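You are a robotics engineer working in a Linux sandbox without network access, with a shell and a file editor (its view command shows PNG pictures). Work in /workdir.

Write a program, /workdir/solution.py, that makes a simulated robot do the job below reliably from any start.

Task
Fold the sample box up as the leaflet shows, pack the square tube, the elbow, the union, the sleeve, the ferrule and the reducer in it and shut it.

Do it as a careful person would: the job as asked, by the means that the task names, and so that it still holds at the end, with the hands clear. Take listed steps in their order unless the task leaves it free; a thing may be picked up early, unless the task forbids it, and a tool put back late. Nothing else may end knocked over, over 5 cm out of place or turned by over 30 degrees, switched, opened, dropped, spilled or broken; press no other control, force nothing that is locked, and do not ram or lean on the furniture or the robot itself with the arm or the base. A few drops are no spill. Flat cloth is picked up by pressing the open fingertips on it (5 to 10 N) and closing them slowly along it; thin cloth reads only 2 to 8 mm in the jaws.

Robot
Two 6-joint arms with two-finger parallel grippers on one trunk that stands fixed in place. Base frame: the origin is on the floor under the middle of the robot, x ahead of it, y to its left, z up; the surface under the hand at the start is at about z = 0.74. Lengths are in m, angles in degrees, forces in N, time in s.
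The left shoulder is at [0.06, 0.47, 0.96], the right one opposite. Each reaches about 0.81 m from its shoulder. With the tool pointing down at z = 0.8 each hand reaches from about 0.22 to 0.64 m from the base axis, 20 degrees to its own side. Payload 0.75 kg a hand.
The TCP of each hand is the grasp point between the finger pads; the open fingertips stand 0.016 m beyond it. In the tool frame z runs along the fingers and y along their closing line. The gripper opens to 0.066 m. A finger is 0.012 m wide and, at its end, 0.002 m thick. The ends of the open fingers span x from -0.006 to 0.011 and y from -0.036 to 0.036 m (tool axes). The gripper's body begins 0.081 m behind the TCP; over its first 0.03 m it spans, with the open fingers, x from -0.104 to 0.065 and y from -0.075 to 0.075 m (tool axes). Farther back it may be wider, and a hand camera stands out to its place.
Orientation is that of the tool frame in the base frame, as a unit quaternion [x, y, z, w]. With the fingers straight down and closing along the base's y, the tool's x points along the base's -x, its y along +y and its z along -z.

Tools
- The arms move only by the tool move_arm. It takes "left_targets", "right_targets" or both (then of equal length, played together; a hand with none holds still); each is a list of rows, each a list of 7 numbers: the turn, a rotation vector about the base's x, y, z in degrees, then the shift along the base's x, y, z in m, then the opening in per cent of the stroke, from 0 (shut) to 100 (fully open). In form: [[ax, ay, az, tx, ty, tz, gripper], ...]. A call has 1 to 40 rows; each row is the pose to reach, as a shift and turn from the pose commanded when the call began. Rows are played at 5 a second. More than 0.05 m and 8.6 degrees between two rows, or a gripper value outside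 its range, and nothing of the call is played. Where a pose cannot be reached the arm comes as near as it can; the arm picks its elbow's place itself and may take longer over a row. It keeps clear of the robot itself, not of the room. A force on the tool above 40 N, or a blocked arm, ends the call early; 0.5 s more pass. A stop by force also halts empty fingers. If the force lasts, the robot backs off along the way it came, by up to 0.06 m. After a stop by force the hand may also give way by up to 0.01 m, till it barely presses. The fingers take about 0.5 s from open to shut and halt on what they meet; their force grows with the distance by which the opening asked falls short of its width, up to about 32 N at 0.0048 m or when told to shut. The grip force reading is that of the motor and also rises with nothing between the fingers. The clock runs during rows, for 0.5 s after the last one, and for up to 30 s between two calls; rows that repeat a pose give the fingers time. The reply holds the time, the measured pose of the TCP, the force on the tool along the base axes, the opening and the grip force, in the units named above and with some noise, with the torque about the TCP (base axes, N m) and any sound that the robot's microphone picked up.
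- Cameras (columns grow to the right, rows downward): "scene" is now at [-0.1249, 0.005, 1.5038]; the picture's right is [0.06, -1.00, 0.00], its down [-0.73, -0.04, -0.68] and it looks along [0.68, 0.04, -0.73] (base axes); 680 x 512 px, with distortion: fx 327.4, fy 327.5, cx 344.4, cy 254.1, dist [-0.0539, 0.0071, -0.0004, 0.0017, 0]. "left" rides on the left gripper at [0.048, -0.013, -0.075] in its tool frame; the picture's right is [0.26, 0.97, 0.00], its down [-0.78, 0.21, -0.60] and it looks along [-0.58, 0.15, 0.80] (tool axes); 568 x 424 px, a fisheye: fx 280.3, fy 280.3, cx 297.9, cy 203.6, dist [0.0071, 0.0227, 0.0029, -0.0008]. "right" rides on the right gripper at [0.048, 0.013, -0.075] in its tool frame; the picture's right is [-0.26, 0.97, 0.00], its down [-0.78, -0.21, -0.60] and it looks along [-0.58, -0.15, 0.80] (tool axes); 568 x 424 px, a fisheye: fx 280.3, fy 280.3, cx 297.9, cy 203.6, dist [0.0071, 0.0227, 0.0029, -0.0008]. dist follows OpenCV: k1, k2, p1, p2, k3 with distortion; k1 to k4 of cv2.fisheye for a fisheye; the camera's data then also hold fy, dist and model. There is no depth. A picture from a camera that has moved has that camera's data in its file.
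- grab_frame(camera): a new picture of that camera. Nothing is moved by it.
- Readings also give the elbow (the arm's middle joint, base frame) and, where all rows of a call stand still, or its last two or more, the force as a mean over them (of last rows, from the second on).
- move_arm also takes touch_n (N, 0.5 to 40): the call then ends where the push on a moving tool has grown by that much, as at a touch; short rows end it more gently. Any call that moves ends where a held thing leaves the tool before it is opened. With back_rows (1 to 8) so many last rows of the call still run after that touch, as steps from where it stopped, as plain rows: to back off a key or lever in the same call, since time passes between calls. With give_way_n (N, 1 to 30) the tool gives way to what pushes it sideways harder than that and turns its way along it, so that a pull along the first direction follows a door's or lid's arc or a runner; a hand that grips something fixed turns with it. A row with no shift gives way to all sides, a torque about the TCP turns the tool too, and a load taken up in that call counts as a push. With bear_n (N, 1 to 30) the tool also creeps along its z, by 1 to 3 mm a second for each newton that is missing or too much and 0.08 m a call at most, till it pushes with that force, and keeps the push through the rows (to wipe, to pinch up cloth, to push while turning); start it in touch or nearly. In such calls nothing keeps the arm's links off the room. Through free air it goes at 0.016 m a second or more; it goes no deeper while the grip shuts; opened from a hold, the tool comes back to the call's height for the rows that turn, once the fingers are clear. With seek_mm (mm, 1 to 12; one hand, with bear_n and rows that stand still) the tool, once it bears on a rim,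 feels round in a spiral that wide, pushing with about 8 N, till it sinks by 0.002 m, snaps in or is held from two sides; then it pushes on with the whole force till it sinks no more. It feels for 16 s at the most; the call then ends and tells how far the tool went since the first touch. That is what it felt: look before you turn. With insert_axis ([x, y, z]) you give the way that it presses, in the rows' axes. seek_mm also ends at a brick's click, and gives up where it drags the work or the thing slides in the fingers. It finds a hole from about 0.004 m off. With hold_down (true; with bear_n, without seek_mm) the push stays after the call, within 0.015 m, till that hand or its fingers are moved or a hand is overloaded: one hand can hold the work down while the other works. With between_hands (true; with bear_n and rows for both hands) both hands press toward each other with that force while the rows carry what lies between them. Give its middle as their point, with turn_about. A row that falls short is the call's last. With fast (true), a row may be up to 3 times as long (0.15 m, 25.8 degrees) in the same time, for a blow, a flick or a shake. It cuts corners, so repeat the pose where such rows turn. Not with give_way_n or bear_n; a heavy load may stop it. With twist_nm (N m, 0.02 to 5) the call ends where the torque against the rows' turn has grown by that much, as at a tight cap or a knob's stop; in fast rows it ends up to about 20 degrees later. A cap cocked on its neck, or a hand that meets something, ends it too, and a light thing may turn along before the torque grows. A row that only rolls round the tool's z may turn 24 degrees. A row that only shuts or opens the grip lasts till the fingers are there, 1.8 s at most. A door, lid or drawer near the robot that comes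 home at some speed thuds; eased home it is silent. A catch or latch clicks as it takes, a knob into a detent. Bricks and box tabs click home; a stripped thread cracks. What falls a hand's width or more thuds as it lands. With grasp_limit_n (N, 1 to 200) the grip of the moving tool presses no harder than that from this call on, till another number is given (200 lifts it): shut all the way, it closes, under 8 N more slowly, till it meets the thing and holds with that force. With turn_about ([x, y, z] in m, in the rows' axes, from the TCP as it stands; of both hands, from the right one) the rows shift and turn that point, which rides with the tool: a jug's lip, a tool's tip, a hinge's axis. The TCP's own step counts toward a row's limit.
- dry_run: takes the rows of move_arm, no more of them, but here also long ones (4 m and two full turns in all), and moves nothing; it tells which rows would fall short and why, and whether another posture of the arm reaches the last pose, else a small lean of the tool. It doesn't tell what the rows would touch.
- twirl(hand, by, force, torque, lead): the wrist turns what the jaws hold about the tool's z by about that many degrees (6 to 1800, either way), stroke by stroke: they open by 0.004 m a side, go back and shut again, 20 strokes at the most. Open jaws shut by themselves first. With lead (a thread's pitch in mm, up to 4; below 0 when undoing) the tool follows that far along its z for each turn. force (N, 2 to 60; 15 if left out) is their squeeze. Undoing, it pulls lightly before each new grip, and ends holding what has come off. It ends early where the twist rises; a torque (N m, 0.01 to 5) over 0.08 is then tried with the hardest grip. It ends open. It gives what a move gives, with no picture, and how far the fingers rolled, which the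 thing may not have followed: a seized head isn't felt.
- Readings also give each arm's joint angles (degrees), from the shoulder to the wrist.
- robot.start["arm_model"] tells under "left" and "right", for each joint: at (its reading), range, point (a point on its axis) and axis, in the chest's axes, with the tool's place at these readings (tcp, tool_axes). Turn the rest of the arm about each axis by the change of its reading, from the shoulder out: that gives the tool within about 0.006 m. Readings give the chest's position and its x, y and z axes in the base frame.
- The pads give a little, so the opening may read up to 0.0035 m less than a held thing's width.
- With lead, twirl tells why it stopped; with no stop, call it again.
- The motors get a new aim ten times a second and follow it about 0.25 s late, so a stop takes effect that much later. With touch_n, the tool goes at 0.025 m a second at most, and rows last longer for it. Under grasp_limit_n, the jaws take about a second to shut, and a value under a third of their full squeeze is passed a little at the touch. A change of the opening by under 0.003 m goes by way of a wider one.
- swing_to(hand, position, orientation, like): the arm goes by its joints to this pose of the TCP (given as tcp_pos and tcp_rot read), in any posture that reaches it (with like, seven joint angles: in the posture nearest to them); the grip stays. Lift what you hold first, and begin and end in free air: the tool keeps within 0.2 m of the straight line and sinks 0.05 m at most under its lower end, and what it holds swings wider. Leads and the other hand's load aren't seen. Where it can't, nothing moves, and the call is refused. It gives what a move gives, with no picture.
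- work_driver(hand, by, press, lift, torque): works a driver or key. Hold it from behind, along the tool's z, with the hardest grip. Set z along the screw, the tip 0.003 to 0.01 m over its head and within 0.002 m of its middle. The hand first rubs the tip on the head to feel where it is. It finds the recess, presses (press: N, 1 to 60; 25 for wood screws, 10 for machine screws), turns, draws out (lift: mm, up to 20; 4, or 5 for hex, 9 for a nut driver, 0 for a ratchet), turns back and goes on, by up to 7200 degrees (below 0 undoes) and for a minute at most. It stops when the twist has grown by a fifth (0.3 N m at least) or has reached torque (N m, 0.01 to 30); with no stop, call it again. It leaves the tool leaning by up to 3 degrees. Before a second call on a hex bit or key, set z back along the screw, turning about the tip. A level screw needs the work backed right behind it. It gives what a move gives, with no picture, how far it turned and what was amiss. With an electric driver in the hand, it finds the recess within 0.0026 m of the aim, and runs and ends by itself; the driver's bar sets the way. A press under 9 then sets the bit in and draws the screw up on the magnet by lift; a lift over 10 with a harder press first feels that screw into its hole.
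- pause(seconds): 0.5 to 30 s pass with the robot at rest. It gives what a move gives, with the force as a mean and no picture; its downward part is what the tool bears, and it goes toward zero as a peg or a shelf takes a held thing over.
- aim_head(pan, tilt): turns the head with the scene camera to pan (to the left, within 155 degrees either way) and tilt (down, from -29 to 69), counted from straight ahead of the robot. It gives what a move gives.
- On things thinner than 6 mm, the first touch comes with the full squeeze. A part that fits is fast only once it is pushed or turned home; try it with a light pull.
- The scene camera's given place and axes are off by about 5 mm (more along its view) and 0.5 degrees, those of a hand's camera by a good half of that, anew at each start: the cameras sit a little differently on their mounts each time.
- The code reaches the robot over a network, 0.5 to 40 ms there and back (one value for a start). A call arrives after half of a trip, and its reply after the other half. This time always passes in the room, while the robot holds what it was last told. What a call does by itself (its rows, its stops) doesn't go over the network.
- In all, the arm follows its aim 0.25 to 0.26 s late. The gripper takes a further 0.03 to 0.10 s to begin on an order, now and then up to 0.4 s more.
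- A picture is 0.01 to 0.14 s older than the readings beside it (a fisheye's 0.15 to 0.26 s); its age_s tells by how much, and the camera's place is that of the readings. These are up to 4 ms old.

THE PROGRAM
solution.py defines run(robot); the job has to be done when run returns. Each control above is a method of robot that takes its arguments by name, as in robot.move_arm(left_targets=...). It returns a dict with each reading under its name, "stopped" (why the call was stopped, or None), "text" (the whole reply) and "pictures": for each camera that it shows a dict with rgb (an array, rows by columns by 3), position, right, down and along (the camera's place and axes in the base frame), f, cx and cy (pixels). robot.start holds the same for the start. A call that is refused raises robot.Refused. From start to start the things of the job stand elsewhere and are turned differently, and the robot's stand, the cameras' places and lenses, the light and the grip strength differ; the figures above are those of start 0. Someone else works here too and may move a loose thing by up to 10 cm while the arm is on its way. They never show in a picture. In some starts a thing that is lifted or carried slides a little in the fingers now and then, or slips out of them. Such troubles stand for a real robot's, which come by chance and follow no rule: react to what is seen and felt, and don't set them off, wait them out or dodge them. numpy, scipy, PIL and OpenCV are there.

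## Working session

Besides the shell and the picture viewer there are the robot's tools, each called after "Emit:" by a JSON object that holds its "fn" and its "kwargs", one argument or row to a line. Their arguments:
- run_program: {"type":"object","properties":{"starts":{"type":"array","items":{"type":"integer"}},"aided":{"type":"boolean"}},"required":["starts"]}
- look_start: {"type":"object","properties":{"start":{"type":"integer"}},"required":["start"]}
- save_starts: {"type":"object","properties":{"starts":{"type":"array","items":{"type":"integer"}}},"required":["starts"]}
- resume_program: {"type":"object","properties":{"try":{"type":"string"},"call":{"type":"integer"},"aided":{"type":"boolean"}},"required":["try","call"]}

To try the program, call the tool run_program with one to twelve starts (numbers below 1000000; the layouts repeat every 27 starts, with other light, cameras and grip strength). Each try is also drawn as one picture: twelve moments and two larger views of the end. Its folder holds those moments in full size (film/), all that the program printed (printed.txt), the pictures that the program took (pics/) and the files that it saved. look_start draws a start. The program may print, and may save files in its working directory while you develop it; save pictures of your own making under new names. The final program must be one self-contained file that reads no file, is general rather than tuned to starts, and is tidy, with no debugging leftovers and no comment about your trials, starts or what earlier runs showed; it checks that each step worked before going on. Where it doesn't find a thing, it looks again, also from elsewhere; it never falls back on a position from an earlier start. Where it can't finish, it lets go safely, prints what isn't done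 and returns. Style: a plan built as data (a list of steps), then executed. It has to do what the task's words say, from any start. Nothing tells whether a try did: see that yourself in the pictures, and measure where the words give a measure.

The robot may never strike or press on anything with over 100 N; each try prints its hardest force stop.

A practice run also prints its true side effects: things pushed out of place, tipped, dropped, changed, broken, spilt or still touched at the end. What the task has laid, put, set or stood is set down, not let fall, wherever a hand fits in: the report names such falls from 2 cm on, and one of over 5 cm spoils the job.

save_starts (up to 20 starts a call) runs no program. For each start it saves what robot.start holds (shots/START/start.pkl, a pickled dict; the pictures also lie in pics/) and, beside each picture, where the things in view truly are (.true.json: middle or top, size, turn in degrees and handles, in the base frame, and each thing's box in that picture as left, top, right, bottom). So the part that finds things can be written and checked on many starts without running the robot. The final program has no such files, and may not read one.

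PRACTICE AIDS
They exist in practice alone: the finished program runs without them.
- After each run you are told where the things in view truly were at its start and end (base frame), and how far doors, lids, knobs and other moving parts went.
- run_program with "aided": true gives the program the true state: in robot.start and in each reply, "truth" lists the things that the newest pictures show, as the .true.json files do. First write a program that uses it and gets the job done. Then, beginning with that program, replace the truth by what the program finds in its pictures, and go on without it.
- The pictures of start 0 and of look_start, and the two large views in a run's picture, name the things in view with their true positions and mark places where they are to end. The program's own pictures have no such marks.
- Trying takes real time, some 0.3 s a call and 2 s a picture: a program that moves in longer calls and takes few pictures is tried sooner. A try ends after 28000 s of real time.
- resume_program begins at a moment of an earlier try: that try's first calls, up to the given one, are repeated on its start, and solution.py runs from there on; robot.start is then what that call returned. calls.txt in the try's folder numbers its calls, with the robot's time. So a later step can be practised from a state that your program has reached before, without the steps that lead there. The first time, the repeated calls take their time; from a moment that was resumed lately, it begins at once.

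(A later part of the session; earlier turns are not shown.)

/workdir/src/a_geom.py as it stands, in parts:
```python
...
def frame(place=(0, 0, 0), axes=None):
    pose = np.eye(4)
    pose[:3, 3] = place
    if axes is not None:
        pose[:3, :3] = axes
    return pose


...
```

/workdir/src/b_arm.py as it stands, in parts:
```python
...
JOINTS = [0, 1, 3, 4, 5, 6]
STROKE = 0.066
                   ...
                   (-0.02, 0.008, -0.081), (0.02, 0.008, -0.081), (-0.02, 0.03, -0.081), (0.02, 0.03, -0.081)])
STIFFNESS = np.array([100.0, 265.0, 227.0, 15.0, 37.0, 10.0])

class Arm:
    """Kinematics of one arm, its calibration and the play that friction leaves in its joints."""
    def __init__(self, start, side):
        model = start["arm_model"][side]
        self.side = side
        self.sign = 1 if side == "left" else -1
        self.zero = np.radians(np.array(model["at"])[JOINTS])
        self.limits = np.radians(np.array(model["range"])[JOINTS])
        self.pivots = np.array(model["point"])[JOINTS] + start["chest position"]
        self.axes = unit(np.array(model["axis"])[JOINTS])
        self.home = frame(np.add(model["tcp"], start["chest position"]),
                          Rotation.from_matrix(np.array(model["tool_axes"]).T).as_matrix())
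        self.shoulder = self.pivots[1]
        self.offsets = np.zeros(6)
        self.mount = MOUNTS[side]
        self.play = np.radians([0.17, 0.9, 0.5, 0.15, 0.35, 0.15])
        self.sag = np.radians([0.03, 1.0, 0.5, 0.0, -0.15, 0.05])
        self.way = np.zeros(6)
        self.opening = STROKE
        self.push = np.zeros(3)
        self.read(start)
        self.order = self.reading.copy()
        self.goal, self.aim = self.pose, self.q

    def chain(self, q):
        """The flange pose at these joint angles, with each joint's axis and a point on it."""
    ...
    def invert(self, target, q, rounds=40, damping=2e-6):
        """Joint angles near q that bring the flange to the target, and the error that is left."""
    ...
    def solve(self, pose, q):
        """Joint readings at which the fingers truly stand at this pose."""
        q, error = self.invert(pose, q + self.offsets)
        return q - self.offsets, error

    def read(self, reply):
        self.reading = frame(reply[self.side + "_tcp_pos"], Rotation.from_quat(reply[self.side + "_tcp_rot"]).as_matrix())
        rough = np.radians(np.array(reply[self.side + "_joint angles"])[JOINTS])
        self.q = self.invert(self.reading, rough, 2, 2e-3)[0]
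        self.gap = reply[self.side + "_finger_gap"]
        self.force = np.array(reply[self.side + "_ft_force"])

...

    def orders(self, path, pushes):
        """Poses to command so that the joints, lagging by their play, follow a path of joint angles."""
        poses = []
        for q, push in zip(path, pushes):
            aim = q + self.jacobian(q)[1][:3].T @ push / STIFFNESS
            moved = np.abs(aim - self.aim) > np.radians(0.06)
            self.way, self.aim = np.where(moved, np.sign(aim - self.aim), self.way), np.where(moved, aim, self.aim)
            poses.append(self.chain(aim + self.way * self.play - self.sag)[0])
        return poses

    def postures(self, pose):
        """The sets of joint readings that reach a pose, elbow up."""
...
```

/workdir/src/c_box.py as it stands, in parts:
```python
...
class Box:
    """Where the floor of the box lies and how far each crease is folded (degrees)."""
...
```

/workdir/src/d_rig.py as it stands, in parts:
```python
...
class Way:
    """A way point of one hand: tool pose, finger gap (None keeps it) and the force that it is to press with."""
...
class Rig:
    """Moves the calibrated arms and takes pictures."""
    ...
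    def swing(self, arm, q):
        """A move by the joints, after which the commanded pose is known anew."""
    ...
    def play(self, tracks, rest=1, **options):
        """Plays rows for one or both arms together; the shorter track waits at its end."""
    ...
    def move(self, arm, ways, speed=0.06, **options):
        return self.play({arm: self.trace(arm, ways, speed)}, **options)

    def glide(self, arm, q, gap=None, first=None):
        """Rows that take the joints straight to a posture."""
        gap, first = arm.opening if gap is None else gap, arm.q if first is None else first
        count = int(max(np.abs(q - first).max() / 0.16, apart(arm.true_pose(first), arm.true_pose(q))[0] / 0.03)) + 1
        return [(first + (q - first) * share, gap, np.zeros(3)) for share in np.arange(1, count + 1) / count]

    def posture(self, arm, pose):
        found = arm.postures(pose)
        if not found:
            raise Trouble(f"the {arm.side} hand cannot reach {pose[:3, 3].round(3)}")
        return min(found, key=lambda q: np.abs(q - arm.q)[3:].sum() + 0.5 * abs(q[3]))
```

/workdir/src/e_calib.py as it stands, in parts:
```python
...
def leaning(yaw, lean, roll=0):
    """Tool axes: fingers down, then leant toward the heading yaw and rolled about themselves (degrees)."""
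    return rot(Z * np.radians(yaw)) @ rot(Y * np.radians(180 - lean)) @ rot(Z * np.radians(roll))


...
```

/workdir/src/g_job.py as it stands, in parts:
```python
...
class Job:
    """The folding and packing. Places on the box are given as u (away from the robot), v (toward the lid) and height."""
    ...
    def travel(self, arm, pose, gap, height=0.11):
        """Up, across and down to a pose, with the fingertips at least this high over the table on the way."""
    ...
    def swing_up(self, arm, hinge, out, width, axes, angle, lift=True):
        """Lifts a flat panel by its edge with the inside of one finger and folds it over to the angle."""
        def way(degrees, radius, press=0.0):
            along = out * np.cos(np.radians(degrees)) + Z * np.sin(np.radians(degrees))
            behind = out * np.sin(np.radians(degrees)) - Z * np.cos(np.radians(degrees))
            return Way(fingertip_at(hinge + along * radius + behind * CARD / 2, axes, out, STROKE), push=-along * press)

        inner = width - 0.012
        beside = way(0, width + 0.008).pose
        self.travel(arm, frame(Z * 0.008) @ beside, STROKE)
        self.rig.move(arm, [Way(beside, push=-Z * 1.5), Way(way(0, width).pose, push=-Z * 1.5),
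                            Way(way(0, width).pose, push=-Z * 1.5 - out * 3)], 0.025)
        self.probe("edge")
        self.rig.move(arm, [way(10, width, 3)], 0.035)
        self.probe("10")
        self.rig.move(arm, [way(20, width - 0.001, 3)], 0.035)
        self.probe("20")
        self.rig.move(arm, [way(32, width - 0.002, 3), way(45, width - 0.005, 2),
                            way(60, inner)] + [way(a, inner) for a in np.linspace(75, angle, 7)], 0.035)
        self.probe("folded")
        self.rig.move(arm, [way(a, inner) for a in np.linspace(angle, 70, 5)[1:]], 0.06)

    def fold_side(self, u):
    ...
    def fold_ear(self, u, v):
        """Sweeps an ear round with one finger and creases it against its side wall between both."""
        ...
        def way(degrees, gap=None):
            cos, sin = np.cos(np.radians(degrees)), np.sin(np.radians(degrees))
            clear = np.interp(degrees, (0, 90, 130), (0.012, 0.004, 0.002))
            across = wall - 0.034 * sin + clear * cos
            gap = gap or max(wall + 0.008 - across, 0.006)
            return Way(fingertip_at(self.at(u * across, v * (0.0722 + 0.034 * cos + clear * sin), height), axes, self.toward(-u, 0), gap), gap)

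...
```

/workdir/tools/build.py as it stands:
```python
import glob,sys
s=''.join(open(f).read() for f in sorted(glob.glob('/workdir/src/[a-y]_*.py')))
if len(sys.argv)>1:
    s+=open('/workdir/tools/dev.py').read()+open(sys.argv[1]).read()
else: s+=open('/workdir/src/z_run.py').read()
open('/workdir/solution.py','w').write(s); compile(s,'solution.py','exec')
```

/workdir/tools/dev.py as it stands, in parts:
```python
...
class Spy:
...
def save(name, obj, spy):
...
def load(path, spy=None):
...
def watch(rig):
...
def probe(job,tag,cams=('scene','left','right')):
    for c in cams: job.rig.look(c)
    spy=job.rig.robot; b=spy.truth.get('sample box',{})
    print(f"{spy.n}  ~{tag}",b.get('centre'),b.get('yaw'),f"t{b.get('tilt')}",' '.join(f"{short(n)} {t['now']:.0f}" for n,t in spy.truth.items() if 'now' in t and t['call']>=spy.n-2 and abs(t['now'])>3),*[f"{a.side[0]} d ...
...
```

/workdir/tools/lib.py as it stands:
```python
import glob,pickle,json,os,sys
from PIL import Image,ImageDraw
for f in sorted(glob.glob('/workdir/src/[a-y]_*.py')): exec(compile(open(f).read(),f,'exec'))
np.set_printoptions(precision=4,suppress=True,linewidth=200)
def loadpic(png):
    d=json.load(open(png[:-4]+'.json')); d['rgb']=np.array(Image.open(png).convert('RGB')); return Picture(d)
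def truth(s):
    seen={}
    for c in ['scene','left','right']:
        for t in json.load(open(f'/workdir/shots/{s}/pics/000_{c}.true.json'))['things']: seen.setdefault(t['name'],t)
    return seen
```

View /workdir/pics/m.png

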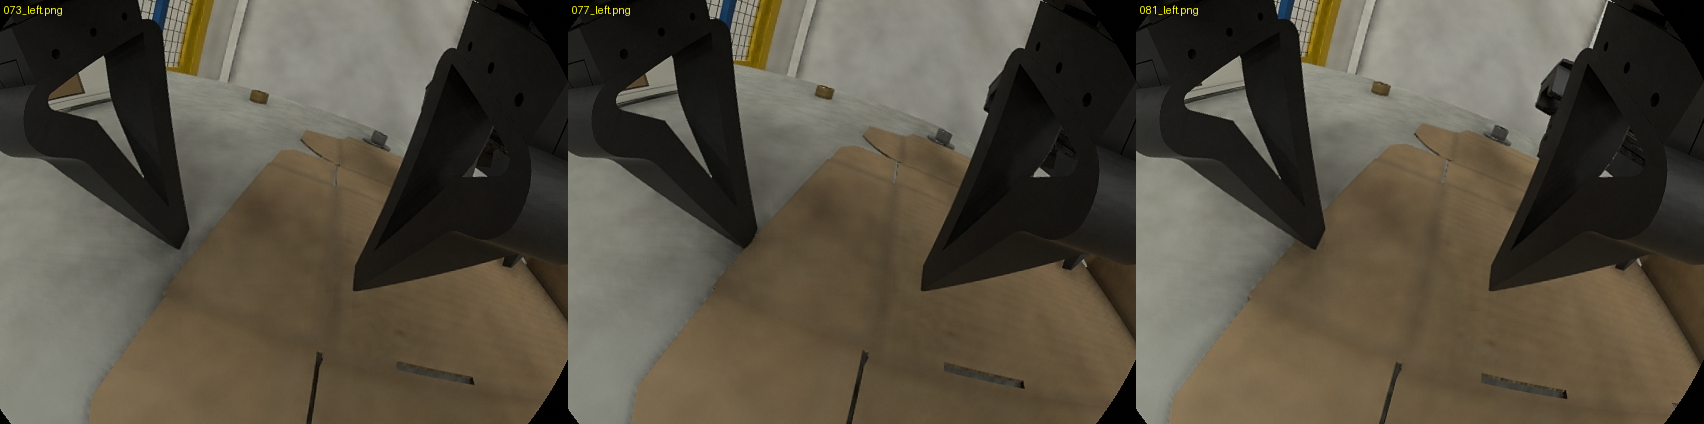

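Emit:
{"fn": "resume_program", "kwargs": {
  "try": "runs/008_start12",
  "call": 25,
  "aided": true
}}

```text
start 12: the program ran to its end; ended at 49 s after 20 calls; force stops 0; side effects: sample box is still touched; picture: runs/017_start12/film.png
truly, at the start (base frame, m): sample box middle [0.409, 0.037, 0.741], turned -180.0 degrees; square tube middle [0.642, 0.426, 0.75], turned 44.0 degrees; sample box inside top [0.409, 0.036, 0.742], turned -180.0 degrees; elbow middle [0.422, 0.386, 0.752], turned -74.0 degrees; union middle [0.674, 0.343, 0.755], turned -92.0 degrees; sleeve middle [0.631, -0.371, 0.75], turned 3.0 degrees; ferrule middle [0.408, -0.326, 0.751], turned -142.0 degrees; reducer middle [0.309, -0.344, 0.755], turned -159.0 degrees; sample box inner wall middle [0.408, 0.198, 0.741], turned to -0.0 degrees (shut 90.0, open 0.0); sample box wall top middle [0.408, 0.169, 0.741], turned to -0.0 degrees (shut 90.0, open 0.0); sample box front wall middle [0.408, 0.139, 0.741], turned to -0.0 degrees (shut 90.0, open 0.0); sample box right lid wing middle [0.292, -0.167, 0.741], turned to 0.0 degrees (shut 90.0, open 0.0); sample box right front ear middle [0.281, 0.138, 0.741], turned to -0.0 degrees (shut 90.0, open 0.0); sample box right back ear middle [0.282, -0.064, 0.741], turned to 0.0 degrees (shut 90.0, open 0.0); sample box lid middle [0.41, -0.162, 0.741], turned to 0.0 degrees (shut 90.0, open 0.0); sample box back wall middle [0.41, -0.064, 0.741], turned to -0.0 degrees (shut 90.0, open 0.0)
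truly, at the end (base frame, m): sample box middle [0.369, 0.019, 0.741], turned -178.0 degrees; square tube middle [0.642, 0.426, 0.75], turned 44.0 degrees; sample box inside top [0.369, 0.018, 0.742], turned -178.0 degrees; elbow middle [0.422, 0.386, 0.752], turned -74.0 degrees; union middle [0.674, 0.343, 0.755], turned -92.0 degrees; sleeve middle [0.631, -0.371, 0.75], turned 3.0 degrees; ferrule middle [0.408, -0.326, 0.751], turned -142.0 degrees; reducer middle [0.309, -0.344, 0.755], turned -159.0 degrees; sample box back wall middle [0.373, -0.083, 0.741], turned to 0.3 degrees (shut 90.0, open 0.0); sample box left side middle [0.497, 0.024, 0.741], turned to 0.7 degrees (shut 90.0, open 0.0); sample box right back ear middle [0.246, -0.087, 0.741], turned to 0.1 degrees (shut 90.0, open 0.0); sample box left front ear middle [0.492, 0.126, 0.741], turned to -0.0 degrees (shut 90.0, open 0.0); sample box right side middle [0.241, 0.013, 0.741], turned to 0.2 degrees (shut 90.0, open 0.0); sample box lid middle [0.377, -0.181, 0.741], turned to -0.3 degrees (shut 90.0, open 0.0); sample box front wall middle [0.365, 0.121, 0.741], turned to 0.3 degrees (shut 90.0, open 0.0); sample box left back ear middle [0.501, -0.077, 0.741], turned to 0.1 degrees (shut 90.0, open 0.0)
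truly, parts that move: sample box inner wall turns from 90 (shut) to 0 (open) degrees: -0 at the start, -0 to -0 on the way, -0 at the end; sample box wall top turns from 90 (shut) to 0 (open) degrees: -0 at the start, -0.1 to -0 on the way, -0.1 at the end; sample box front wall turns from 90 (shut) to 0 (open) degrees: -0 at the start, -0 to 0.4 on the way, 0.3 at the end; sample box right lid wing turns from 90 (shut) to 0 (open) degrees: 0 at the start, 0 to 0 on the way, 0 at the end; sample box right front ear turns from 90 (shut) to 0 (open) degrees: -0 at the start, -0 to -0 on the way, -0 at the end; sample box right back ear turns from 90 (shut) to 0 (open) degrees: 0 at the start, 0 to 0.1 on the way, 0.1 at the end; sample box lid turns from 90 (shut) to 0 (open) degrees: 0 at the start, -0.3 to 0 on the way, -0.3 at the end; sample box back wall turns from 90 (shut) to 0 (open) degrees: -0 at the start, -0 to 0.3 on the way, 0.3 at the end
31 track 0.87: box 372 21 -178.1 / 373 19 -179 t0 | 
34  ~edge [0.372, 0.018, 0.741] -179.0 t0  l d[3, 2, 0] F[15, -5, 6] g66 r d[3, -4, 0] F[9, 6, 19] g65
     q [35, 58, 56, 28, 59, -63] q-goal [-0.3, 0.3, -0.7, -0.2, 0.6, -0.5] q-cmd [-1.2, 0.1, -1.0, -0.6, -0.8, -0.3] way [1, 1, 1, 1, 1, -1]
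36  ~10 [0.371, 0.019, 0.741] -178.0 t0  l d[-4, 3, -8] F[20, -8, -7] g66 r d[2, -4, 0] F[7, 4, 20] g66
     q [35, 58, 57, 28, 60, -62] q-goal [-0.1, 0.9, -0.2, -0.0, 0.9, -0.0] q-cmd [-1.0, 2.6, -0.4, -0.8, -0.4, -0.1] way [1, -1, 1, 1, 1, 1]
38  ~20 [0.369, 0.019, 0.741] -177.0 t0  l d[-13, -1, -13] F[16, -11, -6] g66 r d[1, -3, 0] F[6, 6, 20] g66
     q [36, 57, 59, 28, 60, -62] q-goal [0.7, 1.0, 0.4, 0.1, 0.9, -0.3] q-cmd [-0.1, 2.7, 0.2, -0.2, -0.4, -0.4] way [1, -1, 1, -1, 1, 1]
40  ~folded [0.369, 0.019, 0.741] -178.0 t0  l d[-1, 1, -2] F[3, -1, 4] g66 r d[1, -4, 0] F[6, 4, 19] g66
     q [42, 44, 85, 34, 44, -65] q-goal [-0.0, 0.2, 0.2, 0.1, -0.2, -0.2] q-cmd [-0.1, 0.3, 0.2, -0.1, 0.0, -0.0] way [1, 1, 1, 1, -1, -1]
45 track 0.76: box 368 21 -176.9 / 369 19 -178 t0 | Lside 83/1 Lfe -37/-0 Lbe -25/0
== saved sides after call 45 t=48.4
```

```bash
cd /workdir; cat > exp/e6.py <<'E'
def run(robot):
    spy=Spy(robot); rig=Rig(spy); A=rig.arms; rng=np.random.default_rng(1); D=[]
    for a in A.values(): rig.swing(a,rig.posture(a,frame((0.33,0.33*a.sign,1.0),leaning(0,0))))
    for i in range(16):
        tr={}
        for a in A.values():
            while 1:
                r,h=rng.uniform(.3,.72),rng.uniform(-50,5)
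                p=np.array([.06+r*np.cos(np.radians(h)),a.sign*(.47+r*np.sin(np.radians(h))),rng.uniform(.85,.9)])
                if p[0]<.3 or p[0]>.58 or p[1]*a.sign<.14: continue
                f=a.postures(frame(p,leaning(a.sign*(h+rng.uniform(-50,30)),rng.uniform(0,35),rng.uniform(-40,40))))
                f=[q for q in f if q[4]>.25 and abs(q[3])<1.3 and q[2]>.6]
                if f: break
            tr[a]=rig.glide(a,f[0])
        rig.play(tr)
        for k in range(5):
            tr={}
            for a in A.values():
                q0=a.solve(a.goal,a.q)[0]; dq=np.radians(rng.uniform(1,2.5,6))*rng.choice([-1,1],6); n=rng.choice([1,2,4])
                tr[a]=[(q0+dq*(j+1)/n,STROKE,np.zeros(3)) for j in range(n)]; a.n=n; a.q0=a.q
            r=rig.play(tr)
            for a in A.values(): D.append((a.side,a.q,a.invert(a.order,a.q)[0],a.way.copy(),a.n,a.q0,np.radians(np.array(r[a.side+'_joint angles'])[JOINTS])))
    pickle.dump(D,open('fric.pkl','wb'))
E
python3 tools/build.py exp/e6.py
```

```text
(no output)
```

Emit:
{"fn": "run_program", "kwargs": {
  "starts": [12,33,68],
  "aided": true
}}

```text
start 12: the program ran to its end; ended at 168 s after 98 calls; force stops 0; side effects: none; picture: runs/018_start12/film.png
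truly, at the start (base frame, m): sample box middle [0.409, 0.037, 0.741], turned -180.0 degrees; square tube middle [0.642, 0.426, 0.75], turned 44.0 degrees; sample box inside top [0.409, 0.036, 0.742], turned -180.0 degrees; elbow middle [0.422, 0.386, 0.752], turned -74.0 degrees; union middle [0.674, 0.343, 0.755], turned -92.0 degrees; sleeve middle [0.631, -0.371, 0.75], turned 3.0 degrees; ferrule middle [0.408, -0.326, 0.751], turned -142.0 degrees; reducer middle [0.309, -0.344, 0.755], turned -159.0 degrees; sample box inner wall middle [0.408, 0.198, 0.741], turned to -0.0 degrees (shut 90.0, open 0.0); sample box wall top middle [0.408, 0.169, 0.741], turned to -0.0 degrees (shut 90.0, open 0.0); sample box front wall middle [0.408, 0.139, 0.741], turned to -0.0 degrees (shut 90.0, open 0.0); sample box right lid wing middle [0.292, -0.167, 0.741], turned to 0.0 degrees (shut 90.0, open 0.0); sample box right front ear middle [0.281, 0.138, 0.741], turned to -0.0 degrees (shut 90.0, open 0.0); sample box right back ear middle [0.282, -0.064, 0.741], turned to 0.0 degrees (shut 90.0, open 0.0); sample box lid middle [0.41, -0.162, 0.741], turned to 0.0 degrees (shut 90.0, open 0.0); sample box back wall middle [0.41, -0.064, 0.741], turned to -0.0 degrees (shut 90.0, open 0.0)
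truly, at the end (base frame, m): sample box middle [0.409, 0.037, 0.741], turned -180.0 degrees; square tube middle [0.642, 0.426, 0.75], turned 44.0 degrees; sample box inside top [0.409, 0.036, 0.742], turned -180.0 degrees; elbow middle [0.422, 0.386, 0.752], turned -74.0 degrees; union middle [0.674, 0.343, 0.755], turned -92.0 degrees; sleeve middle [0.631, -0.371, 0.75], turned 3.0 degrees; ferrule middle [0.408, -0.326, 0.751], turned -142.0 degrees; reducer middle [0.309, -0.344, 0.755], turned -159.0 degrees; sample box right lid wing middle [0.292, -0.167, 0.741], turned to 0.0 degrees (shut 90.0, open 0.0); sample box lid flap middle [0.411, -0.256, 0.741], turned to -0.0 degrees (shut 90.0, open 0.0); sample box inner wall middle [0.408, 0.198, 0.741], turned to -0.0 degrees (shut 90.0, open 0.0); sample box wall top middle [0.408, 0.169, 0.741], turned to -0.0 degrees (shut 90.0, open 0.0); sample box lid middle [0.41, -0.162, 0.741], turned to 0.0 degrees (shut 90.0, open 0.0); sample box front wall middle [0.408, 0.139, 0.741], turned to -0.0 degrees (shut 90.0, open 0.0); sample box left front ear middle [0.536, 0.14, 0.741], turned to -0.0 degrees (shut 90.0, open 0.0); sample box right back ear middle [0.282, -0.064, 0.741], turned to 0.0 degrees (shut 90.0, open 0.0)
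truly, parts that move: sample box inner wall turns from 90 (shut) to 0 (open) degrees: -0 at the start, -0 to -0 on the way, -0 at the end; sample box wall top turns from 90 (shut) to 0 (open) degrees: -0 at the start, -0 to -0 on the way, -0 at the end; sample box front wall turns from 90 (shut) to 0 (open) degrees: -0 at the start, -0 to -0 on the way, -0 at the end; sample box right lid wing turns from 90 (shut) to 0 (open) degrees: 0 at the start, 0 to 0 on the way, 0 at the end; sample box right front ear turns from 90 (shut) to 0 (open) degrees: -0 at the start, -0 to -0 on the way, -0 at the end; sample box right back ear turns from 90 (shut) to 0 (open) degrees: 0 at the start, 0 to 0 on the way, 0 at the end; sample box lid turns from 90 (shut) to 0 (open) degrees: 0 at the start, 0 to 0 on the way, 0 at the end; sample box back wall turns from 90 (shut) to 0 (open) degrees: -0 at the start, -0 to -0 on the way, -0 at the end

start 33: the program ran to its end; ended at 169 s after 98 calls; force stops 0; side effects: none; picture: runs/018_start33/film.png
truly, at the start (base frame, m): sample box middle [0.393, 0.18, 0.741], turned -177.0 degrees; square tube middle [0.331, 0.595, 0.75], turned -160.0 degrees; sample box inside top [0.393, 0.179, 0.742], turned -177.0 degrees; elbow middle [0.509, 0.374, 0.752], turned -118.0 degrees; union middle [0.658, 0.446, 0.755], turned -131.0 degrees; sleeve middle [0.337, -0.199, 0.75], turned 36.0 degrees; ferrule middle [0.582, -0.318, 0.751], turned -67.0 degrees; reducer middle [0.51, -0.222, 0.755], turned -10.0 degrees; sample box lid middle [0.403, -0.019, 0.741], turned to 0.0 degrees (shut 90.0, open 0.0); sample box right lid wing middle [0.285, -0.029, 0.741], turned to 0.0 degrees (shut 90.0,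 open 0.0); sample box lid flap middle [0.408, -0.113, 0.741], turned to -0.0 degrees (shut 90.0, open 0.0); sample box front wall middle [0.388, 0.282, 0.741], turned to -0.0 degrees (shut 90.0, open 0.0); sample box wall top middle [0.386, 0.311, 0.741], turned to -0.0 degrees (shut 90.0, open 0.0); sample box back wall middle [0.398, 0.078, 0.741], turned to -0.0 degrees (shut 90.0, open 0.0); sample box right front ear middle [0.26, 0.275, 0.741], turned to -0.0 degrees (shut 90.0, open 0.0); sample box inner wall middle [0.384, 0.34, 0.741], turned to -0.0 degrees (shut 90.0, open 0.0)
truly, at the end (base frame, m): sample box middle [0.393, 0.18, 0.741], turned -177.0 degrees; square tube middle [0.331, 0.595, 0.75], turned -160.0 degrees; sample box inside top [0.393, 0.179, 0.742], turned -177.0 degrees; elbow middle [0.509, 0.374, 0.752], turned -118.0 degrees; union middle [0.658, 0.446, 0.755], turned -131.0 degrees; sleeve middle [0.337, -0.199, 0.75], turned 36.0 degrees; ferrule middle [0.582, -0.318, 0.751], turned -67.0 degrees; reducer middle [0.51, -0.222, 0.755], turned -10.0 degrees; sample box left front ear middle [0.515, 0.288, 0.741], turned to -0.0 degrees (shut 90.0, open 0.0); sample box wall top middle [0.386, 0.311, 0.741], turned to -0.0 degrees (shut 90.0, open 0.0); sample box front wall middle [0.388, 0.282, 0.741], turned to -0.0 degrees (shut 90.0, open 0.0); sample box inner wall middle [0.384, 0.34, 0.741], turned to -0.0 degrees (shut 90.0, open 0.0); sample box left side middle [0.521, 0.187, 0.741], turned to 0.0 degrees (shut 90.0, open 0.0); sample box lid flap middle [0.408, -0.113, 0.741], turned to -0.0 degrees (shut 90.0, open 0.0); sample box right front ear middle [0.26, 0.275, 0.741], turned to -0.0 degrees (shut 90.0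, open 0.0); leaflet middle [0.693, 0.161, 0.873], turned -97.0 degrees
truly, parts that move: sample box lid turns from 90 (shut) to 0 (open) degrees: 0 at the start, 0 to 0 on the way, 0 at the end; sample box right lid wing turns from 90 (shut) to 0 (open) degrees: 0 at the start, 0 to 0 on the way, 0 at the end; sample box lid flap turns from 90 (shut) to 0 (open) degrees: -0 at the start, -0 to -0 on the way, -0 at the end; sample box front wall turns from 90 (shut) to 0 (open) degrees: -0 at the start, -0 to -0 on the way, -0 at the end; sample box wall top turns from 90 (shut) to 0 (open) degrees: -0 at the start, -0 to -0 on the way, -0 at the end; sample box back wall turns from 90 (shut) to 0 (open) degrees: -0 at the start, -0 to -0 on the way, -0 at the end; sample box right front ear turns from 90 (shut) to 0 (open) degrees: -0 at the start, -0 to -0 on the way, -0 at the end; sample box inner wall turns from 90 (shut) to 0 (open) degrees: -0 at the start, -0 to -0 on the way, -0 at the end

start 68: the program ran to its end; ended at 168 s after 98 calls; force stops 0; side effects: none; picture: runs/018_start68/film.png
truly, at the start (base frame, m): sample box middle [0.386, -0.025, 0.741], turned 164.0 degrees; square tube middle [0.628, 0.258, 0.75], turned 51.0 degrees; sample box inside top [0.386, -0.026, 0.742], turned 164.0 degrees; elbow middle [0.521, 0.361, 0.752], turned -139.0 degrees; union middle [0.303, 0.22, 0.755], turned -155.0 degrees; sleeve middle [0.611, -0.386, 0.75], turned 11.0 degrees; ferrule middle [0.332, -0.377, 0.751], turned 43.0 degrees; reducer middle [0.562, -0.447, 0.755], turned 15.0 degrees; sample box left lid wing middle [0.443, -0.253, 0.741], turned to 0.0 degrees (shut 90.0, open 0.0); sample box left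 back ear middle [0.48, -0.158, 0.741], turned to 0.0 degrees (shut 90.0, open 0.0); sample box lid middle [0.33, -0.216, 0.741], turned to -0.0 degrees (shut 90.0, open 0.0); sample box back wall middle [0.358, -0.122, 0.741], turned to -0.0 degrees (shut 90.0, open 0.0); sample box lid flap middle [0.303, -0.306, 0.741], turned to 0.0 degrees (shut 90.0, open 0.0); sample box left side middle [0.509, -0.061, 0.741], turned to 0.0 degrees (shut 90.0, open 0.0); sample box right front ear middle [0.292, 0.109, 0.741], turned to -0.0 degrees (shut 90.0, open 0.0); sample box right side middle [0.263, 0.011, 0.741], turned to -0.0 degrees (shut 90.0, open 0.0)
truly, at the end (base frame, m): sample box middle [0.386, -0.025, 0.741], turned 164.0 degrees; square tube middle [0.628, 0.258, 0.75], turned 51.0 degrees; sample box inside top [0.386, -0.026, 0.742], turned 164.0 degrees; elbow middle [0.521, 0.361, 0.752], turned -139.0 degrees; union middle [0.303, 0.22, 0.755], turned -155.0 degrees; sleeve middle [0.611, -0.386, 0.75], turned 11.0 degrees; ferrule middle [0.332, -0.377, 0.751], turned 43.0 degrees; reducer middle [0.562, -0.447, 0.755], turned 15.0 degrees; sample box lid flap middle [0.303, -0.306, 0.741], turned to 0.0 degrees (shut 90.0, open 0.0); sample box lid middle [0.33, -0.216, 0.741], turned to -0.0 degrees (shut 90.0, open 0.0); sample box right lid wing middle [0.215, -0.186, 0.741], turned to 0.0 degrees (shut 90.0, open 0.0); sample box left lid wing middle [0.443, -0.253, 0.741], turned to 0.0 degrees (shut 90.0, open 0.0); sample box back wall middle [0.358, -0.122, 0.741], turned to -0.0 degrees (shut 90.0, open 0.0); sample box inner wall middle [0.432, 0.129, 0.741], turned to -0.0 degrees (shut 90.0, open 0.0); sample box right back ear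 middle [0.235, -0.086, 0.741], turned to 0.0 degrees (shut 90.0, open 0.0); sample box wall top middle [0.423, 0.101, 0.741], turned to -0.0 degrees (shut 90.0, open 0.0)
truly, parts that move: sample box left lid wing turns from 90 (shut) to 0 (open) degrees: 0 at the start, 0 to 0 on the way, 0 at the end; sample box left back ear turns from 90 (shut) to 0 (open) degrees: 0 at the start, 0 to 0 on the way, 0 at the end; sample box lid turns from 90 (shut) to 0 (open) degrees: -0 at the start, -0 to -0 on the way, -0 at the end; sample box back wall turns from 90 (shut) to 0 (open) degrees: -0 at the start, -0 to -0 on the way, -0 at the end; sample box lid flap turns from 90 (shut) to 0 (open) degrees: 0 at the start, 0 to 0 on the way, 0 at the end; sample box left side turns from 90 (shut) to 0 (open) degrees: 0 at the start, 0 to 0 on the way, 0 at the end; sample box right front ear turns from 90 (shut) to 0 (open) degrees: -0 at the start, -0 to -0 on the way, -0 at the end; sample box right side turns from 90 (shut) to 0 (open) degrees: -0 at the start, -0 to -0 on the way, -0 at the end
```

```bash
cd /workdir; cat > tools/fric.py <<'E'
exec(open('/workdir/tools/lib.py').read())
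np.set_printoptions(precision=2)
start=pickle.load(open('shots/12/start.pkl','rb')); A={k:Arm(start,k) for k in ('left','right')}
def lever(a,q):
    pose,lines,pts=a.chain(q); P=[pts[2],pts[4],pose[:3,3]-0.1*pose[:3,2]]
    return np.array([[np.cross(lines[j],p-pts[j])[2] for p in P] for j in range(6)])
for s in (12,33,68):
    D=pickle.load(open(f'runs/018_start{s}/fric.pkl','rb'))
    for side in A:
        d=[x for x in D if x[0]==side]; a=A[side]
        e=np.degrees([x[1]-x[2] for x in d]); w=np.array([x[3] for x in d]); Lv=np.array([lever(a,x[1]) for x in d]); n=np.array([x[4] for x in d])
        out=f'{s} {side[0]} '
        for j in range(6):
            g={1:-(Lv[:,1]@[.3,.35,.35]),2:-(Lv[:,2,1:]@[.5,.5]),4:-Lv[:,4,2]}.get(j)
            if g is None:
                M=np.c_[np.ones(len(d)),-w[:,j]]
            else: M=np.c_[np.ones(len(d)),-w[:,j],g,-w[:,j]*np.abs(g)]
            c=np.linalg.lstsq(M,e[:,j],rcond=None)[0]; out+=f'| j{j} {c} r{np.std(e[:,j]-M@c):.2f} '
        print(out)
a=A['left']; d=[x for x in D if x[0]=='left']
for j in (1,2):
  for ww in (1,-1):
    r=sorted((round(float(-lever(a,x[1])[j]@([.3,.35,.35] if j==1 else [0,.5,.5])),2),round(float(np.degrees(x[1]-x[2])[j]),1),int(x[4])) for x in d if x[3][j]==ww); print(j,ww,' '.join(f'{a}:{b}/{c}' for a,b,c in r[::2]))
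E
python3 tools/fric.py
```

```text
12 l | j0 [-0.04  0.15] r0.12 | j1 [0.13 0.46 3.29 1.77] r0.16 | j2 [ 0.41  0.78 -0.55 -1.88] r0.22 | j3 [-0.02  0.14] r0.33 | j4 [ 0.11  0.29  0.62 -4.39] r0.20 | j5 [-0.05  0.22] r0.39 
12 r | j0 [-0.    0.17] r0.15 | j1 [0.03 0.35 3.53 1.95] r0.13 | j2 [-0.25  0.51  2.49 -0.49] r0.17 | j3 [-0.04  0.1 ] r0.32 | j4 [0.   0.18 1.76 1.77] r0.21 | j5 [0.   0.07] r0.42 
33 l | j0 [-0.02  0.15] r0.11 | j1 [-0.06  0.34  3.47  1.89] r0.13 | j2 [ 0.6   1.1  -0.71 -2.7 ] r0.24 | j3 [-0.06  0.07] r0.19 | j4 [-0.04  0.2   3.98  1.9 ] r0.23 | j5 [-0.01  0.12] r0.23 
33 r | j0 [0.01 0.12] r0.14 | j1 [-0.12  0.5   4.34  1.89] r0.15 | j2 [ 0.58  0.53 -0.88 -0.41] r0.20 | j3 [-0.03  0.12] r0.35 | j4 [-0.07  0.18  3.5   1.92] r0.20 | j5 [0.02 0.1 ] r0.40 
68 l | j0 [-0.01  0.13] r0.10 | j1 [-0.18  0.3   3.91  1.97] r0.11 | j2 [ 0.35  0.3  -0.22  0.23] r0.19 | j3 [-0.06  0.09] r0.28 | j4 [0.04 0.17 2.97 0.55] r0.21 | j5 [0.01 0.23] r0.30 
68 r | j0 [0.   0.13] r0.10 | j1 [0.13 0.48 3.25 1.88] r0.10 | j2 [0.1  0.24 1.07 0.77] r0.16 | j3 [-0.09  0.15] r0.32 | j4 [-0.04  0.33  2.07 -1.64] r0.18 | j5 [0.05 0.16] r0.39 
1 1 0.19:-0.2/1 0.2:-0.1/4 0.26:0.0/2 0.26:0.1/4 0.27:-0.1/1 0.27:0.0/4 0.29:0.0/4 0.3:0.2/4 0.31:0.1/2 0.31:0.2/1 0.32:-0.0/4 0.34:0.4/4 0.36:0.1/2 0.36:0.2/1 0.36:0.2/4 0.38:0.2/4 0.39:0.2/2 0.39:0.3/2 0.41:0.2/2 0.41:0.3/4 0.45:0.5/4
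1 -1 0.2:1.3/1 0.25:1.7/1 0.26:1.6/1 0.26:1.6/2 0.28:1.8/1 0.28:1.8/2 0.29:1.7/1 0.3:1.9/4 0.31:2.1/2 0.32:1.9/1 0.32:2.0/4 0.32:2.0/4 0.33:2.4/1 0.34:2.4/2 0.35:2.2/1 0.41:2.5/4 0.45:2.7/2 0.46:2.6/2 0.46:2.8/2 0.48:3.4/4
2 1 0.19:-0.2/1 0.19:0.1/4 0.21:-0.2/2 0.22:-0.2/4 0.23:-0.2/1 0.23:-0.0/2 0.24:-0.2/4 0.24:-0.1/4 0.24:0.1/1 0.25:0.0/1 0.25:0.0/4 0.25:0.3/1 0.26:0.1/2 0.27:-0.6/1 0.27:0.0/4 0.27:0.1/2 0.28:-0.2/4 0.28:-0.1/2 0.28:-0.0/1 0.3:-1.0/4 0.3:-0.1/1 0.3:0.1/2
2 -1 0.21:0.6/1 0.23:0.7/1 0.23:0.7/2 0.24:0.5/4 0.24:0.9/2 0.25:0.6/4 0.26:0.6/1 0.26:0.7/1 0.26:0.7/4 0.26:0.8/1 0.27:0.5/4 0.27:0.6/4 0.27:0.8/1 0.27:0.9/1 0.28:0.7/2 0.28:0.8/4 0.3:0.5/2 0.3:0.8/2
```

```bash
cd /workdir; python3 - <<'E'
s=open('/workdir/src/b_arm.py').read()
s=s.replace('''        self.play = np.radians([0.17, 0.9, 0.5, 0.15, 0.35, 0.15])
        self.sag = np.radians([0.03, 1.0, 0.5, 0.0, -0.15, 0.05])
''','')
s=s.replace('''    def orders(self, path, pushes):''','''    def lag(self, q):
        """How far each joint sags under the arm's weight, and how far friction makes it trail its order."""
        pose, lines, points = self.chain(q)
        hand = pose[:3, 3] - 0.1 * pose[:3, 2]
        arm_lever = np.cross(0.3 * points[2] + 0.35 * points[4] + 0.35 * hand - points[1], lines[1])[2]
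        hand_lever = np.cross(hand - points[4], lines[4])[2]
        return (np.radians([0, 3.6 * arm_lever, 0.33, 0, 2.8 * hand_lever, 0]),
                np.radians([0.14, 0.4 + 1.9 * arm_lever, 0.38, 0.12, 0.22, 0.14]))

    def orders(self, path, pushes):''')
s=s.replace("            poses.append(self.chain(aim + self.way * self.play - self.sag)[0])","            sag, play = self.lag(q)\n            poses.append(self.chain(aim + self.way * play - sag)[0])")
s=s.replace("[100.0, 265.0","[110.0, 265.0")
open('/workdir/src/b_arm.py','w').write(s)
s=open('/workdir/src/g_job.py').read()
old=s[s.index("        beside = way(0"):s.index('        self.probe("edge")')]
new='''        beside, edge = way(0, width + 0.007).pose, way(0, width).pose
        self.travel(arm, frame(Z * 0.008) @ beside, STROKE)
        self.rig.move(arm, [Way(beside, push=-Z * 1.5)], 0.025, rest=0)
        for force in (4, 6, 8):
            self.rig.move(arm, [Way(edge, push=-Z * 1.5), Way(edge, push=-Z * 1.5 - out * force)], 0.025)
            print("short", force, (arm.pose - edge)[:3, 3] @ out)
            if (arm.pose - edge)[:3, 3] @ out < 0.0005:
                break
'''
s=s.replace(old,new)
open('/workdir/src/g_job.py','w').write(s)
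E
cat > exp/e5.py <<'E'
def run(robot):
    spy=Spy(robot); rig=load('/workdir/runs/008_start12/cal.pkl',spy); watch(rig)
    for a in rig.arms.values(): a.aim=a.q
    job=object.__new__(Job); job.rig=rig; job.box=Box(rig.blank); job.flip=-1; job.front,job.rear=rig.arms['left'],rig.arms['right']
    Job.probe=lambda j,t:(probe(j,t,('scene',)))
    job.fold_side(1); job.fold_ear(1,-1); save('far',job,spy); job.fold_side(-1);  job.fold_ear(-1,-1); save('ears',job,spy)
E
python3 tools/build.py exp/e5.py
```

```text
(no output)
```

Emit:
{"fn": "resume_program", "kwargs": {
  "try": "runs/008_start12",
  "call": 25,
  "aided": true
}}

```text
start 12: the program ran to its end; ended at 102 s after 58 calls; force stops 0; side effects: sample box is still touched; picture: runs/019_start12/film.png
truly, at the start (base frame, m): sample box middle [0.409, 0.037, 0.741], turned -180.0 degrees; square tube middle [0.642, 0.426, 0.75], turned 44.0 degrees; sample box inside top [0.409, 0.036, 0.742], turned -180.0 degrees; elbow middle [0.422, 0.386, 0.752], turned -74.0 degrees; union middle [0.674, 0.343, 0.755], turned -92.0 degrees; sleeve middle [0.631, -0.371, 0.75], turned 3.0 degrees; ferrule middle [0.408, -0.326, 0.751], turned -142.0 degrees; reducer middle [0.309, -0.344, 0.755], turned -159.0 degrees; sample box inner wall middle [0.408, 0.198, 0.741], turned to -0.0 degrees (shut 90.0, open 0.0); sample box wall top middle [0.408, 0.169, 0.741], turned to -0.0 degrees (shut 90.0, open 0.0); sample box front wall middle [0.408, 0.139, 0.741], turned to -0.0 degrees (shut 90.0, open 0.0); sample box right lid wing middle [0.292, -0.167, 0.741], turned to 0.0 degrees (shut 90.0, open 0.0); sample box right front ear middle [0.281, 0.138, 0.741], turned to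 -0.0 degrees (shut 90.0, open 0.0); sample box right back ear middle [0.282, -0.064, 0.741], turned to 0.0 degrees (shut 90.0, open 0.0); sample box lid middle [0.41, -0.162, 0.741], turned to 0.0 degrees (shut 90.0, open 0.0); sample box back wall middle [0.41, -0.064, 0.741], turned to -0.0 degrees (shut 90.0, open 0.0)
truly, at the end (base frame, m): sample box middle [0.392, 0.017, 0.741], turned -179.0 degrees; square tube middle [0.642, 0.426, 0.75], turned 44.0 degrees; sample box inside top [0.392, 0.015, 0.742], turned -179.0 degrees; elbow middle [0.422, 0.386, 0.752], turned -74.0 degrees; union middle [0.674, 0.343, 0.755], turned -92.0 degrees; ferrule middle [0.408, -0.326, 0.751], turned -142.0 degrees; reducer middle [0.309, -0.344, 0.755], turned -159.0 degrees; sample box back wall middle [0.394, -0.085, 0.741], turned to 0.1 degrees (shut 90.0, open 0.0); sample box left side middle [0.52, 0.019, 0.741], turned to 0.8 degrees (shut 90.0, open 0.0); sample box left back ear middle [0.522, -0.082, 0.741], turned to 0.1 degrees (shut 90.0, open 0.0); sample box right front ear middle [0.263, 0.116, 0.741], turned to 0.0 degrees (shut 90.0, open 0.0); sample box lid middle [0.396, -0.183, 0.741], turned to -0.1 degrees (shut 90.0, open 0.0); sample box right side middle [0.264, 0.014, 0.741], turned to 0.2 degrees (shut 90.0, open 0.0); sample box front wall middle [0.39, 0.118, 0.741], turned to 0.1 degrees (shut 90.0, open 0.0); sample box right back ear middle [0.266, -0.087, 0.741], turned to 0.2 degrees (shut 90.0, open 0.0); sample box wall top middle [0.39, 0.148, 0.741], turned to -0.0 degrees (shut 90.0, open 0.0)
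truly, parts that move: sample box inner wall turns from 90 (shut) to 0 (open) degrees: -0 at the start, -0 to -0 on the way, -0 at the end; sample box wall top turns from 90 (shut) to 0 (open) degrees: -0 at the start, -0 to -0 on the way, -0 at the end; sample box front wall turns from 90 (shut) to 0 (open) degrees: -0 at the start, -0 to 0.3 on the way, 0.1 at the end; sample box right lid wing turns from 90 (shut) to 0 (open) degrees: 0 at the start, 0 to 0 on the way, 0 at the end; sample box right front ear turns from 90 (shut) to 0 (open) degrees: -0 at the start, -0 to -0 on the way, 0 at the end; sample box right back ear turns from 90 (shut) to 0 (open) degrees: 0 at the start, -0.1 to 0.2 on the way, 0.2 at the end; sample box lid turns from 90 (shut) to 0 (open) degrees: 0 at the start, -0.2 to 0 on the way, -0.1 at the end; sample box back wall turns from 90 (shut) to 0 (open) degrees: -0 at the start, -0 to 0.2 on the way, 0.1 at the end
31 track 0.88: box 374 23 -178.3 / 375 21 -179 t0 | 
short 4 -0.0006639511796142079
35  ~edge [0.374, 0.02, 0.741] -179.0 t0  l d[-1, 2, 0] F[9, 0, 7] g66 r d[2, -3, 0] F[6, 4, 19] g65
37  ~10 [0.373, 0.02, 0.741] -179.0 t0  l d[-8, -2, -2] F[16, -10, -7] g66 r d[2, -3, 0] F[6, 3, 19] g65
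39  ~20 [0.373, 0.02, 0.741] -179.0 t0  l d[-9, -3, -3] F[13, -9, -6] g66 r d[2, -3, 0] F[5, 4, 19] g65
41  ~folded [0.373, 0.02, 0.741] -179.0 t0  l d[0, 0, 0] F[4, -2, 4] g66 r d[1, -3, 0] F[5, 2, 19] g65
46 track 0.78: box 371 22 -178.0 / 373 20 -179 t0 | Lside 83/1 Lfe -38/0 Lbe -25/0
49  ~squeezed [0.372, 0.02, 0.741] -179.0 t0  l d[1, 1, -1] F[-12, 11, 2] g7 r d[1, -4, 0] F[4, 1, 19] g65
54 track 0.76: box 371 22 -178.0 / 372 20 -179 t0 | Lside 86/1 Lfe 94/0 Lbe -25
== saved far after call 54 t=62.0
60 track 0.73: box 394 21 -178.7 / 391 17 -179 t0 | Lside 80/1 Lfe 94/0 Lbe -25/0
   ! 61 left ['q5 9..54 q4 8..22', 'plate 0.004'] ['fold_side', 'swing_up', 'travel']
  [61 move_arm t=74.9] ["left hand out of reach, approached as far as the arm can: row 14 (row 14: the arm would meet the robot's body; short by 0.017 m and 0.0 degrees)"]
   ! 62 left ['q5 8..9 q4 23..25', 'plate 0.003'] ['fold_side', 'swing_up', 'move']
  [62 move_arm t=75.6] ["left hand out of reach, approached as far as the arm can: row 1 (row 1: the arm would meet the robot's body; short by 0.005 m and 0.0 degrees)"]
   ! 63 left ['q5 8..9 q4 26..26', 'plate 0.006'] ['fold_side', 'swing_up', 'move']
short 4 -0.009499476989670354
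64  ~edge [0.391, 0.017, 0.741] -179.0 t0  l d[10, -1, 28] F[-1, 0, -4] g66 r d[-11, 1, 0] F[-8, 2, 21] g66
   ! 65 left ['q5 9..10 q4 23..24', 'plate 0.010'] ['fold_side', 'swing_up', 'move']
66  ~10 [0.391, 0.017, 0.741] -179.0 t0  l d[8, -2, 29] F[0, -2, -7] g66 r d[-11, 1, 0] F[-8, 2, 21] g66
   ! 67 left ['plate 0.014'] ['fold_side', 'swing_up', 'move']
68  ~20 [0.391, 0.017, 0.741] -179.0 t0  l d[7, -1, 27] F[-2, 0, -7] g66 r d[-11, 1, 0] F[-8, 2, 21] g66
70  ~folded [0.391, 0.017, 0.741] -179.0 t0  l d[1, -1, 27] F[-6, 6, 4] g66 r d[-11, 1, 0] F[-7, 3, 20] g66
75 track 0.64: box 391 19 -178.5 / 392 17 -179 t0 | Rside 65/0 Rfe -26/0 Rbe -21/0 Lside 81/1 Lfe 94 Lbe -25/0
78  ~squeezed [0.392, 0.017, 0.741] -179.0 t0  l d[1, -1, 27] F[-4, 7, 3] g7 r d[-10, 1, 0] F[-5, 3, 20] g66
83 track 0.64: box 391 18 -178.4 / 392 17 -179 t0 | Rside 64/0 Rfe 84/0 Rbe -20/0 Lside 82/1 Lfe 94 Lbe -25/0
== saved ears after call 83 t=101.5
```

```bash
cd /workdir; python3 - <<'E'
s=open('/workdir/src/g_job.py').read()
old=s[s.index("        for force in (4, 6, 8):"):s.index('        self.probe("10")')]
new='''        for force in (4, 6, 8):
            self.rig.move(arm, [Way(edge, push=-Z * 1.5 - out * force)], 0.025)
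            print("short", force, (arm.pose - edge)[:3, 3] @ out)
            self.probe("edge")
        for a in (2, 4, 6):
            self.rig.move(arm, [way(a, width, 5)], 0.01)
            self.probe(a)
        self.rig.move(arm, [way(10, width, 4)], 0.02)
'''
s=s.replace(old,new)
open('/workdir/src/g_job.py','w').write(s)
E
cat > exp/e5.py <<'E'
def run(robot):
    spy=Spy(robot); rig=load('/workdir/runs/008_start12/cal.pkl',spy); watch(rig)
    for a in rig.arms.values(): a.aim=a.q
    job=object.__new__(Job); job.rig=rig; job.box=Box(rig.blank); job.flip=-1; job.front,job.rear=rig.arms['left'],rig.arms['right']
    Job.probe=lambda j,t:(probe(j,t,('scene','left')),print('      ',spy.truth['left side']['now']))
    job.fold_side(1)
E
python3 tools/build.py exp/e5.py
```

```text
(no output)
```

Emit:
{"fn": "resume_program", "kwargs": {
  "try": "runs/008_start12",
  "call": 25,
  "aided": true
}}

```text
start 12: the program ran to its end; ended at 55 s after 40 calls; force stops 0; side effects: sample box is still touched; picture: runs/020_start12/film.png
truly, at the start (base frame, m): sample box middle [0.409, 0.037, 0.741], turned -180.0 degrees; square tube middle [0.642, 0.426, 0.75], turned 44.0 degrees; sample box inside top [0.409, 0.036, 0.742], turned -180.0 degrees; elbow middle [0.422, 0.386, 0.752], turned -74.0 degrees; union middle [0.674, 0.343, 0.755], turned -92.0 degrees; sleeve middle [0.631, -0.371, 0.75], turned 3.0 degrees; ferrule middle [0.408, -0.326, 0.751], turned -142.0 degrees; reducer middle [0.309, -0.344, 0.755], turned -159.0 degrees; sample box inner wall middle [0.408, 0.198, 0.741], turned to -0.0 degrees (shut 90.0, open 0.0); sample box wall top middle [0.408, 0.169, 0.741], turned to -0.0 degrees (shut 90.0, open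 0.0); sample box front wall middle [0.408, 0.139, 0.741], turned to -0.0 degrees (shut 90.0, open 0.0); sample box right lid wing middle [0.292, -0.167, 0.741], turned to 0.0 degrees (shut 90.0, open 0.0); sample box right front ear middle [0.281, 0.138, 0.741], turned to -0.0 degrees (shut 90.0, open 0.0); sample box right back ear middle [0.282, -0.064, 0.741], turned to 0.0 degrees (shut 90.0, open 0.0); sample box lid middle [0.41, -0.162, 0.741], turned to 0.0 degrees (shut 90.0, open 0.0); sample box back wall middle [0.41, -0.064, 0.741], turned to -0.0 degrees (shut 90.0, open 0.0)
truly, at the end (base frame, m): sample box middle [0.367, 0.023, 0.741], turned -176.0 degrees; square tube middle [0.642, 0.426, 0.75], turned 44.0 degrees; sample box inside top [0.367, 0.021, 0.742], turned -176.0 degrees; elbow middle [0.422, 0.386, 0.752], turned -74.0 degrees; union middle [0.674, 0.343, 0.755], turned -92.0 degrees; sleeve middle [0.631, -0.371, 0.75], turned 3.0 degrees; ferrule middle [0.408, -0.326, 0.751], turned -142.0 degrees; reducer middle [0.309, -0.344, 0.755], turned -159.0 degrees; sample box back wall middle [0.374, -0.079, 0.741], turned to 0.3 degrees (shut 90.0, open 0.0); sample box right back ear middle [0.247, -0.087, 0.741], turned to 0.1 degrees (shut 90.0, open 0.0); sample box right side middle [0.239, 0.013, 0.741], turned to 0.2 degrees (shut 90.0, open 0.0); sample box left side middle [0.495, 0.032, 0.741], turned to -0.0 degrees (shut 90.0, open 0.0); sample box left front ear middle [0.487, 0.133, 0.741], turned to 0.2 degrees (shut 90.0, open 0.0); sample box lid middle [0.381, -0.177, 0.741], turned to -0.2 degrees (shut 90.0, open 0.0); sample box left back ear middle [0.502, -0.069, 0.741], turned to 0.3 degrees (shut 90.0, open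 0.0); sample box front wall middle [0.36, 0.124, 0.741], turned to 0.3 degrees (shut 90.0, open 0.0)
truly, parts that move: sample box inner wall turns from 90 (shut) to 0 (open) degrees: -0 at the start, -0 to -0 on the way, -0 at the end; sample box wall top turns from 90 (shut) to 0 (open) degrees: -0 at the start, -0 to -0 on the way, -0 at the end; sample box front wall turns from 90 (shut) to 0 (open) degrees: -0 at the start, -0 to 0.3 on the way, 0.3 at the end; sample box right lid wing turns from 90 (shut) to 0 (open) degrees: 0 at the start, 0 to 0 on the way, 0 at the end; sample box right front ear turns from 90 (shut) to 0 (open) degrees: -0 at the start, -0 to -0 on the way, -0 at the end; sample box right back ear turns from 90 (shut) to 0 (open) degrees: 0 at the start, 0 to 0.1 on the way, 0.1 at the end; sample box lid turns from 90 (shut) to 0 (open) degrees: 0 at the start, -0.2 to 0 on the way, -0.2 at the end; sample box back wall turns from 90 (shut) to 0 (open) degrees: -0 at the start, -0 to 0.3 on the way, 0.3 at the end
31 track 0.86: box 375 23 -178.3 / 376 21 -179 t0 | 
short 4 -0.0036323610105244734
36  ~edge [0.374, 0.02, 0.741] -179.0 t0  l d[-4, 1, 1] F[23, -10, -6] g66 r d[2, -3, 0] F[6, 4, 19] g65
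       0.2
short 6 -0.004836115270815504
39  ~edge [0.373, 0.02, 0.741] -178.0 t0  l d[-5, 2, 1] F[5, 4, 5] g66 r d[1, -3, 0] F[5, 3, 20] g65
       0.1
short 8 -0.008224361501885796
42  ~edge [0.369, 0.022, 0.741] -176.0 t0  l d[-8, 1, 1] F[-4, 10, 8] g66 r d[-1, -2, 0] F[4, 4, 19] g66
       0.0
45  ~2 [0.367, 0.023, 0.741] -176.0 t0  l d[-11, -4, 0] F[4, 0, -5] g66 r d[-2, -2, 0] F[5, 5, 21] g66
       -0.0
48  ~4 [0.367, 0.023, 0.741] -176.0 t0  l d[-13, -5, 0] F[13, -9, -6] g66 r d[-2, -2, 0] F[4, 4, 20] g66
       -0.0
51  ~6 [0.367, 0.023, 0.741] -176.0 t0  l d[-13, -5, -2] F[16, -10, -6] g66 r d[-2, -2, 0] F[5, 4, 19] g66
       -0.0
54  ~10 [0.367, 0.023, 0.741] -176.0 t0  l d[-13, -5, -3] F[16, -13, -6] g66 r d[-2, -2, 0] F[4, 4, 21] g66
       -0.0
57  ~20 [0.367, 0.023, 0.741] -176.0 t0  l d[-8, -3, -3] F[17, -12, -7] g66 r d[-2, -2, 0] F[4, 4, 19] g66
       -0.0
60  ~folded [0.367, 0.023, 0.741] -176.0 t0  l d[0, 1, 1] F[3, -2, 4] g66 r d[-2, -3, 0] F[2, 4, 20] g66
       -0.0
65 track 0.75: box 366 25 -175.3 / 367 23 -176 t0 | Lside 85/-0 Lfe -50/0 Lbe -28/0
```

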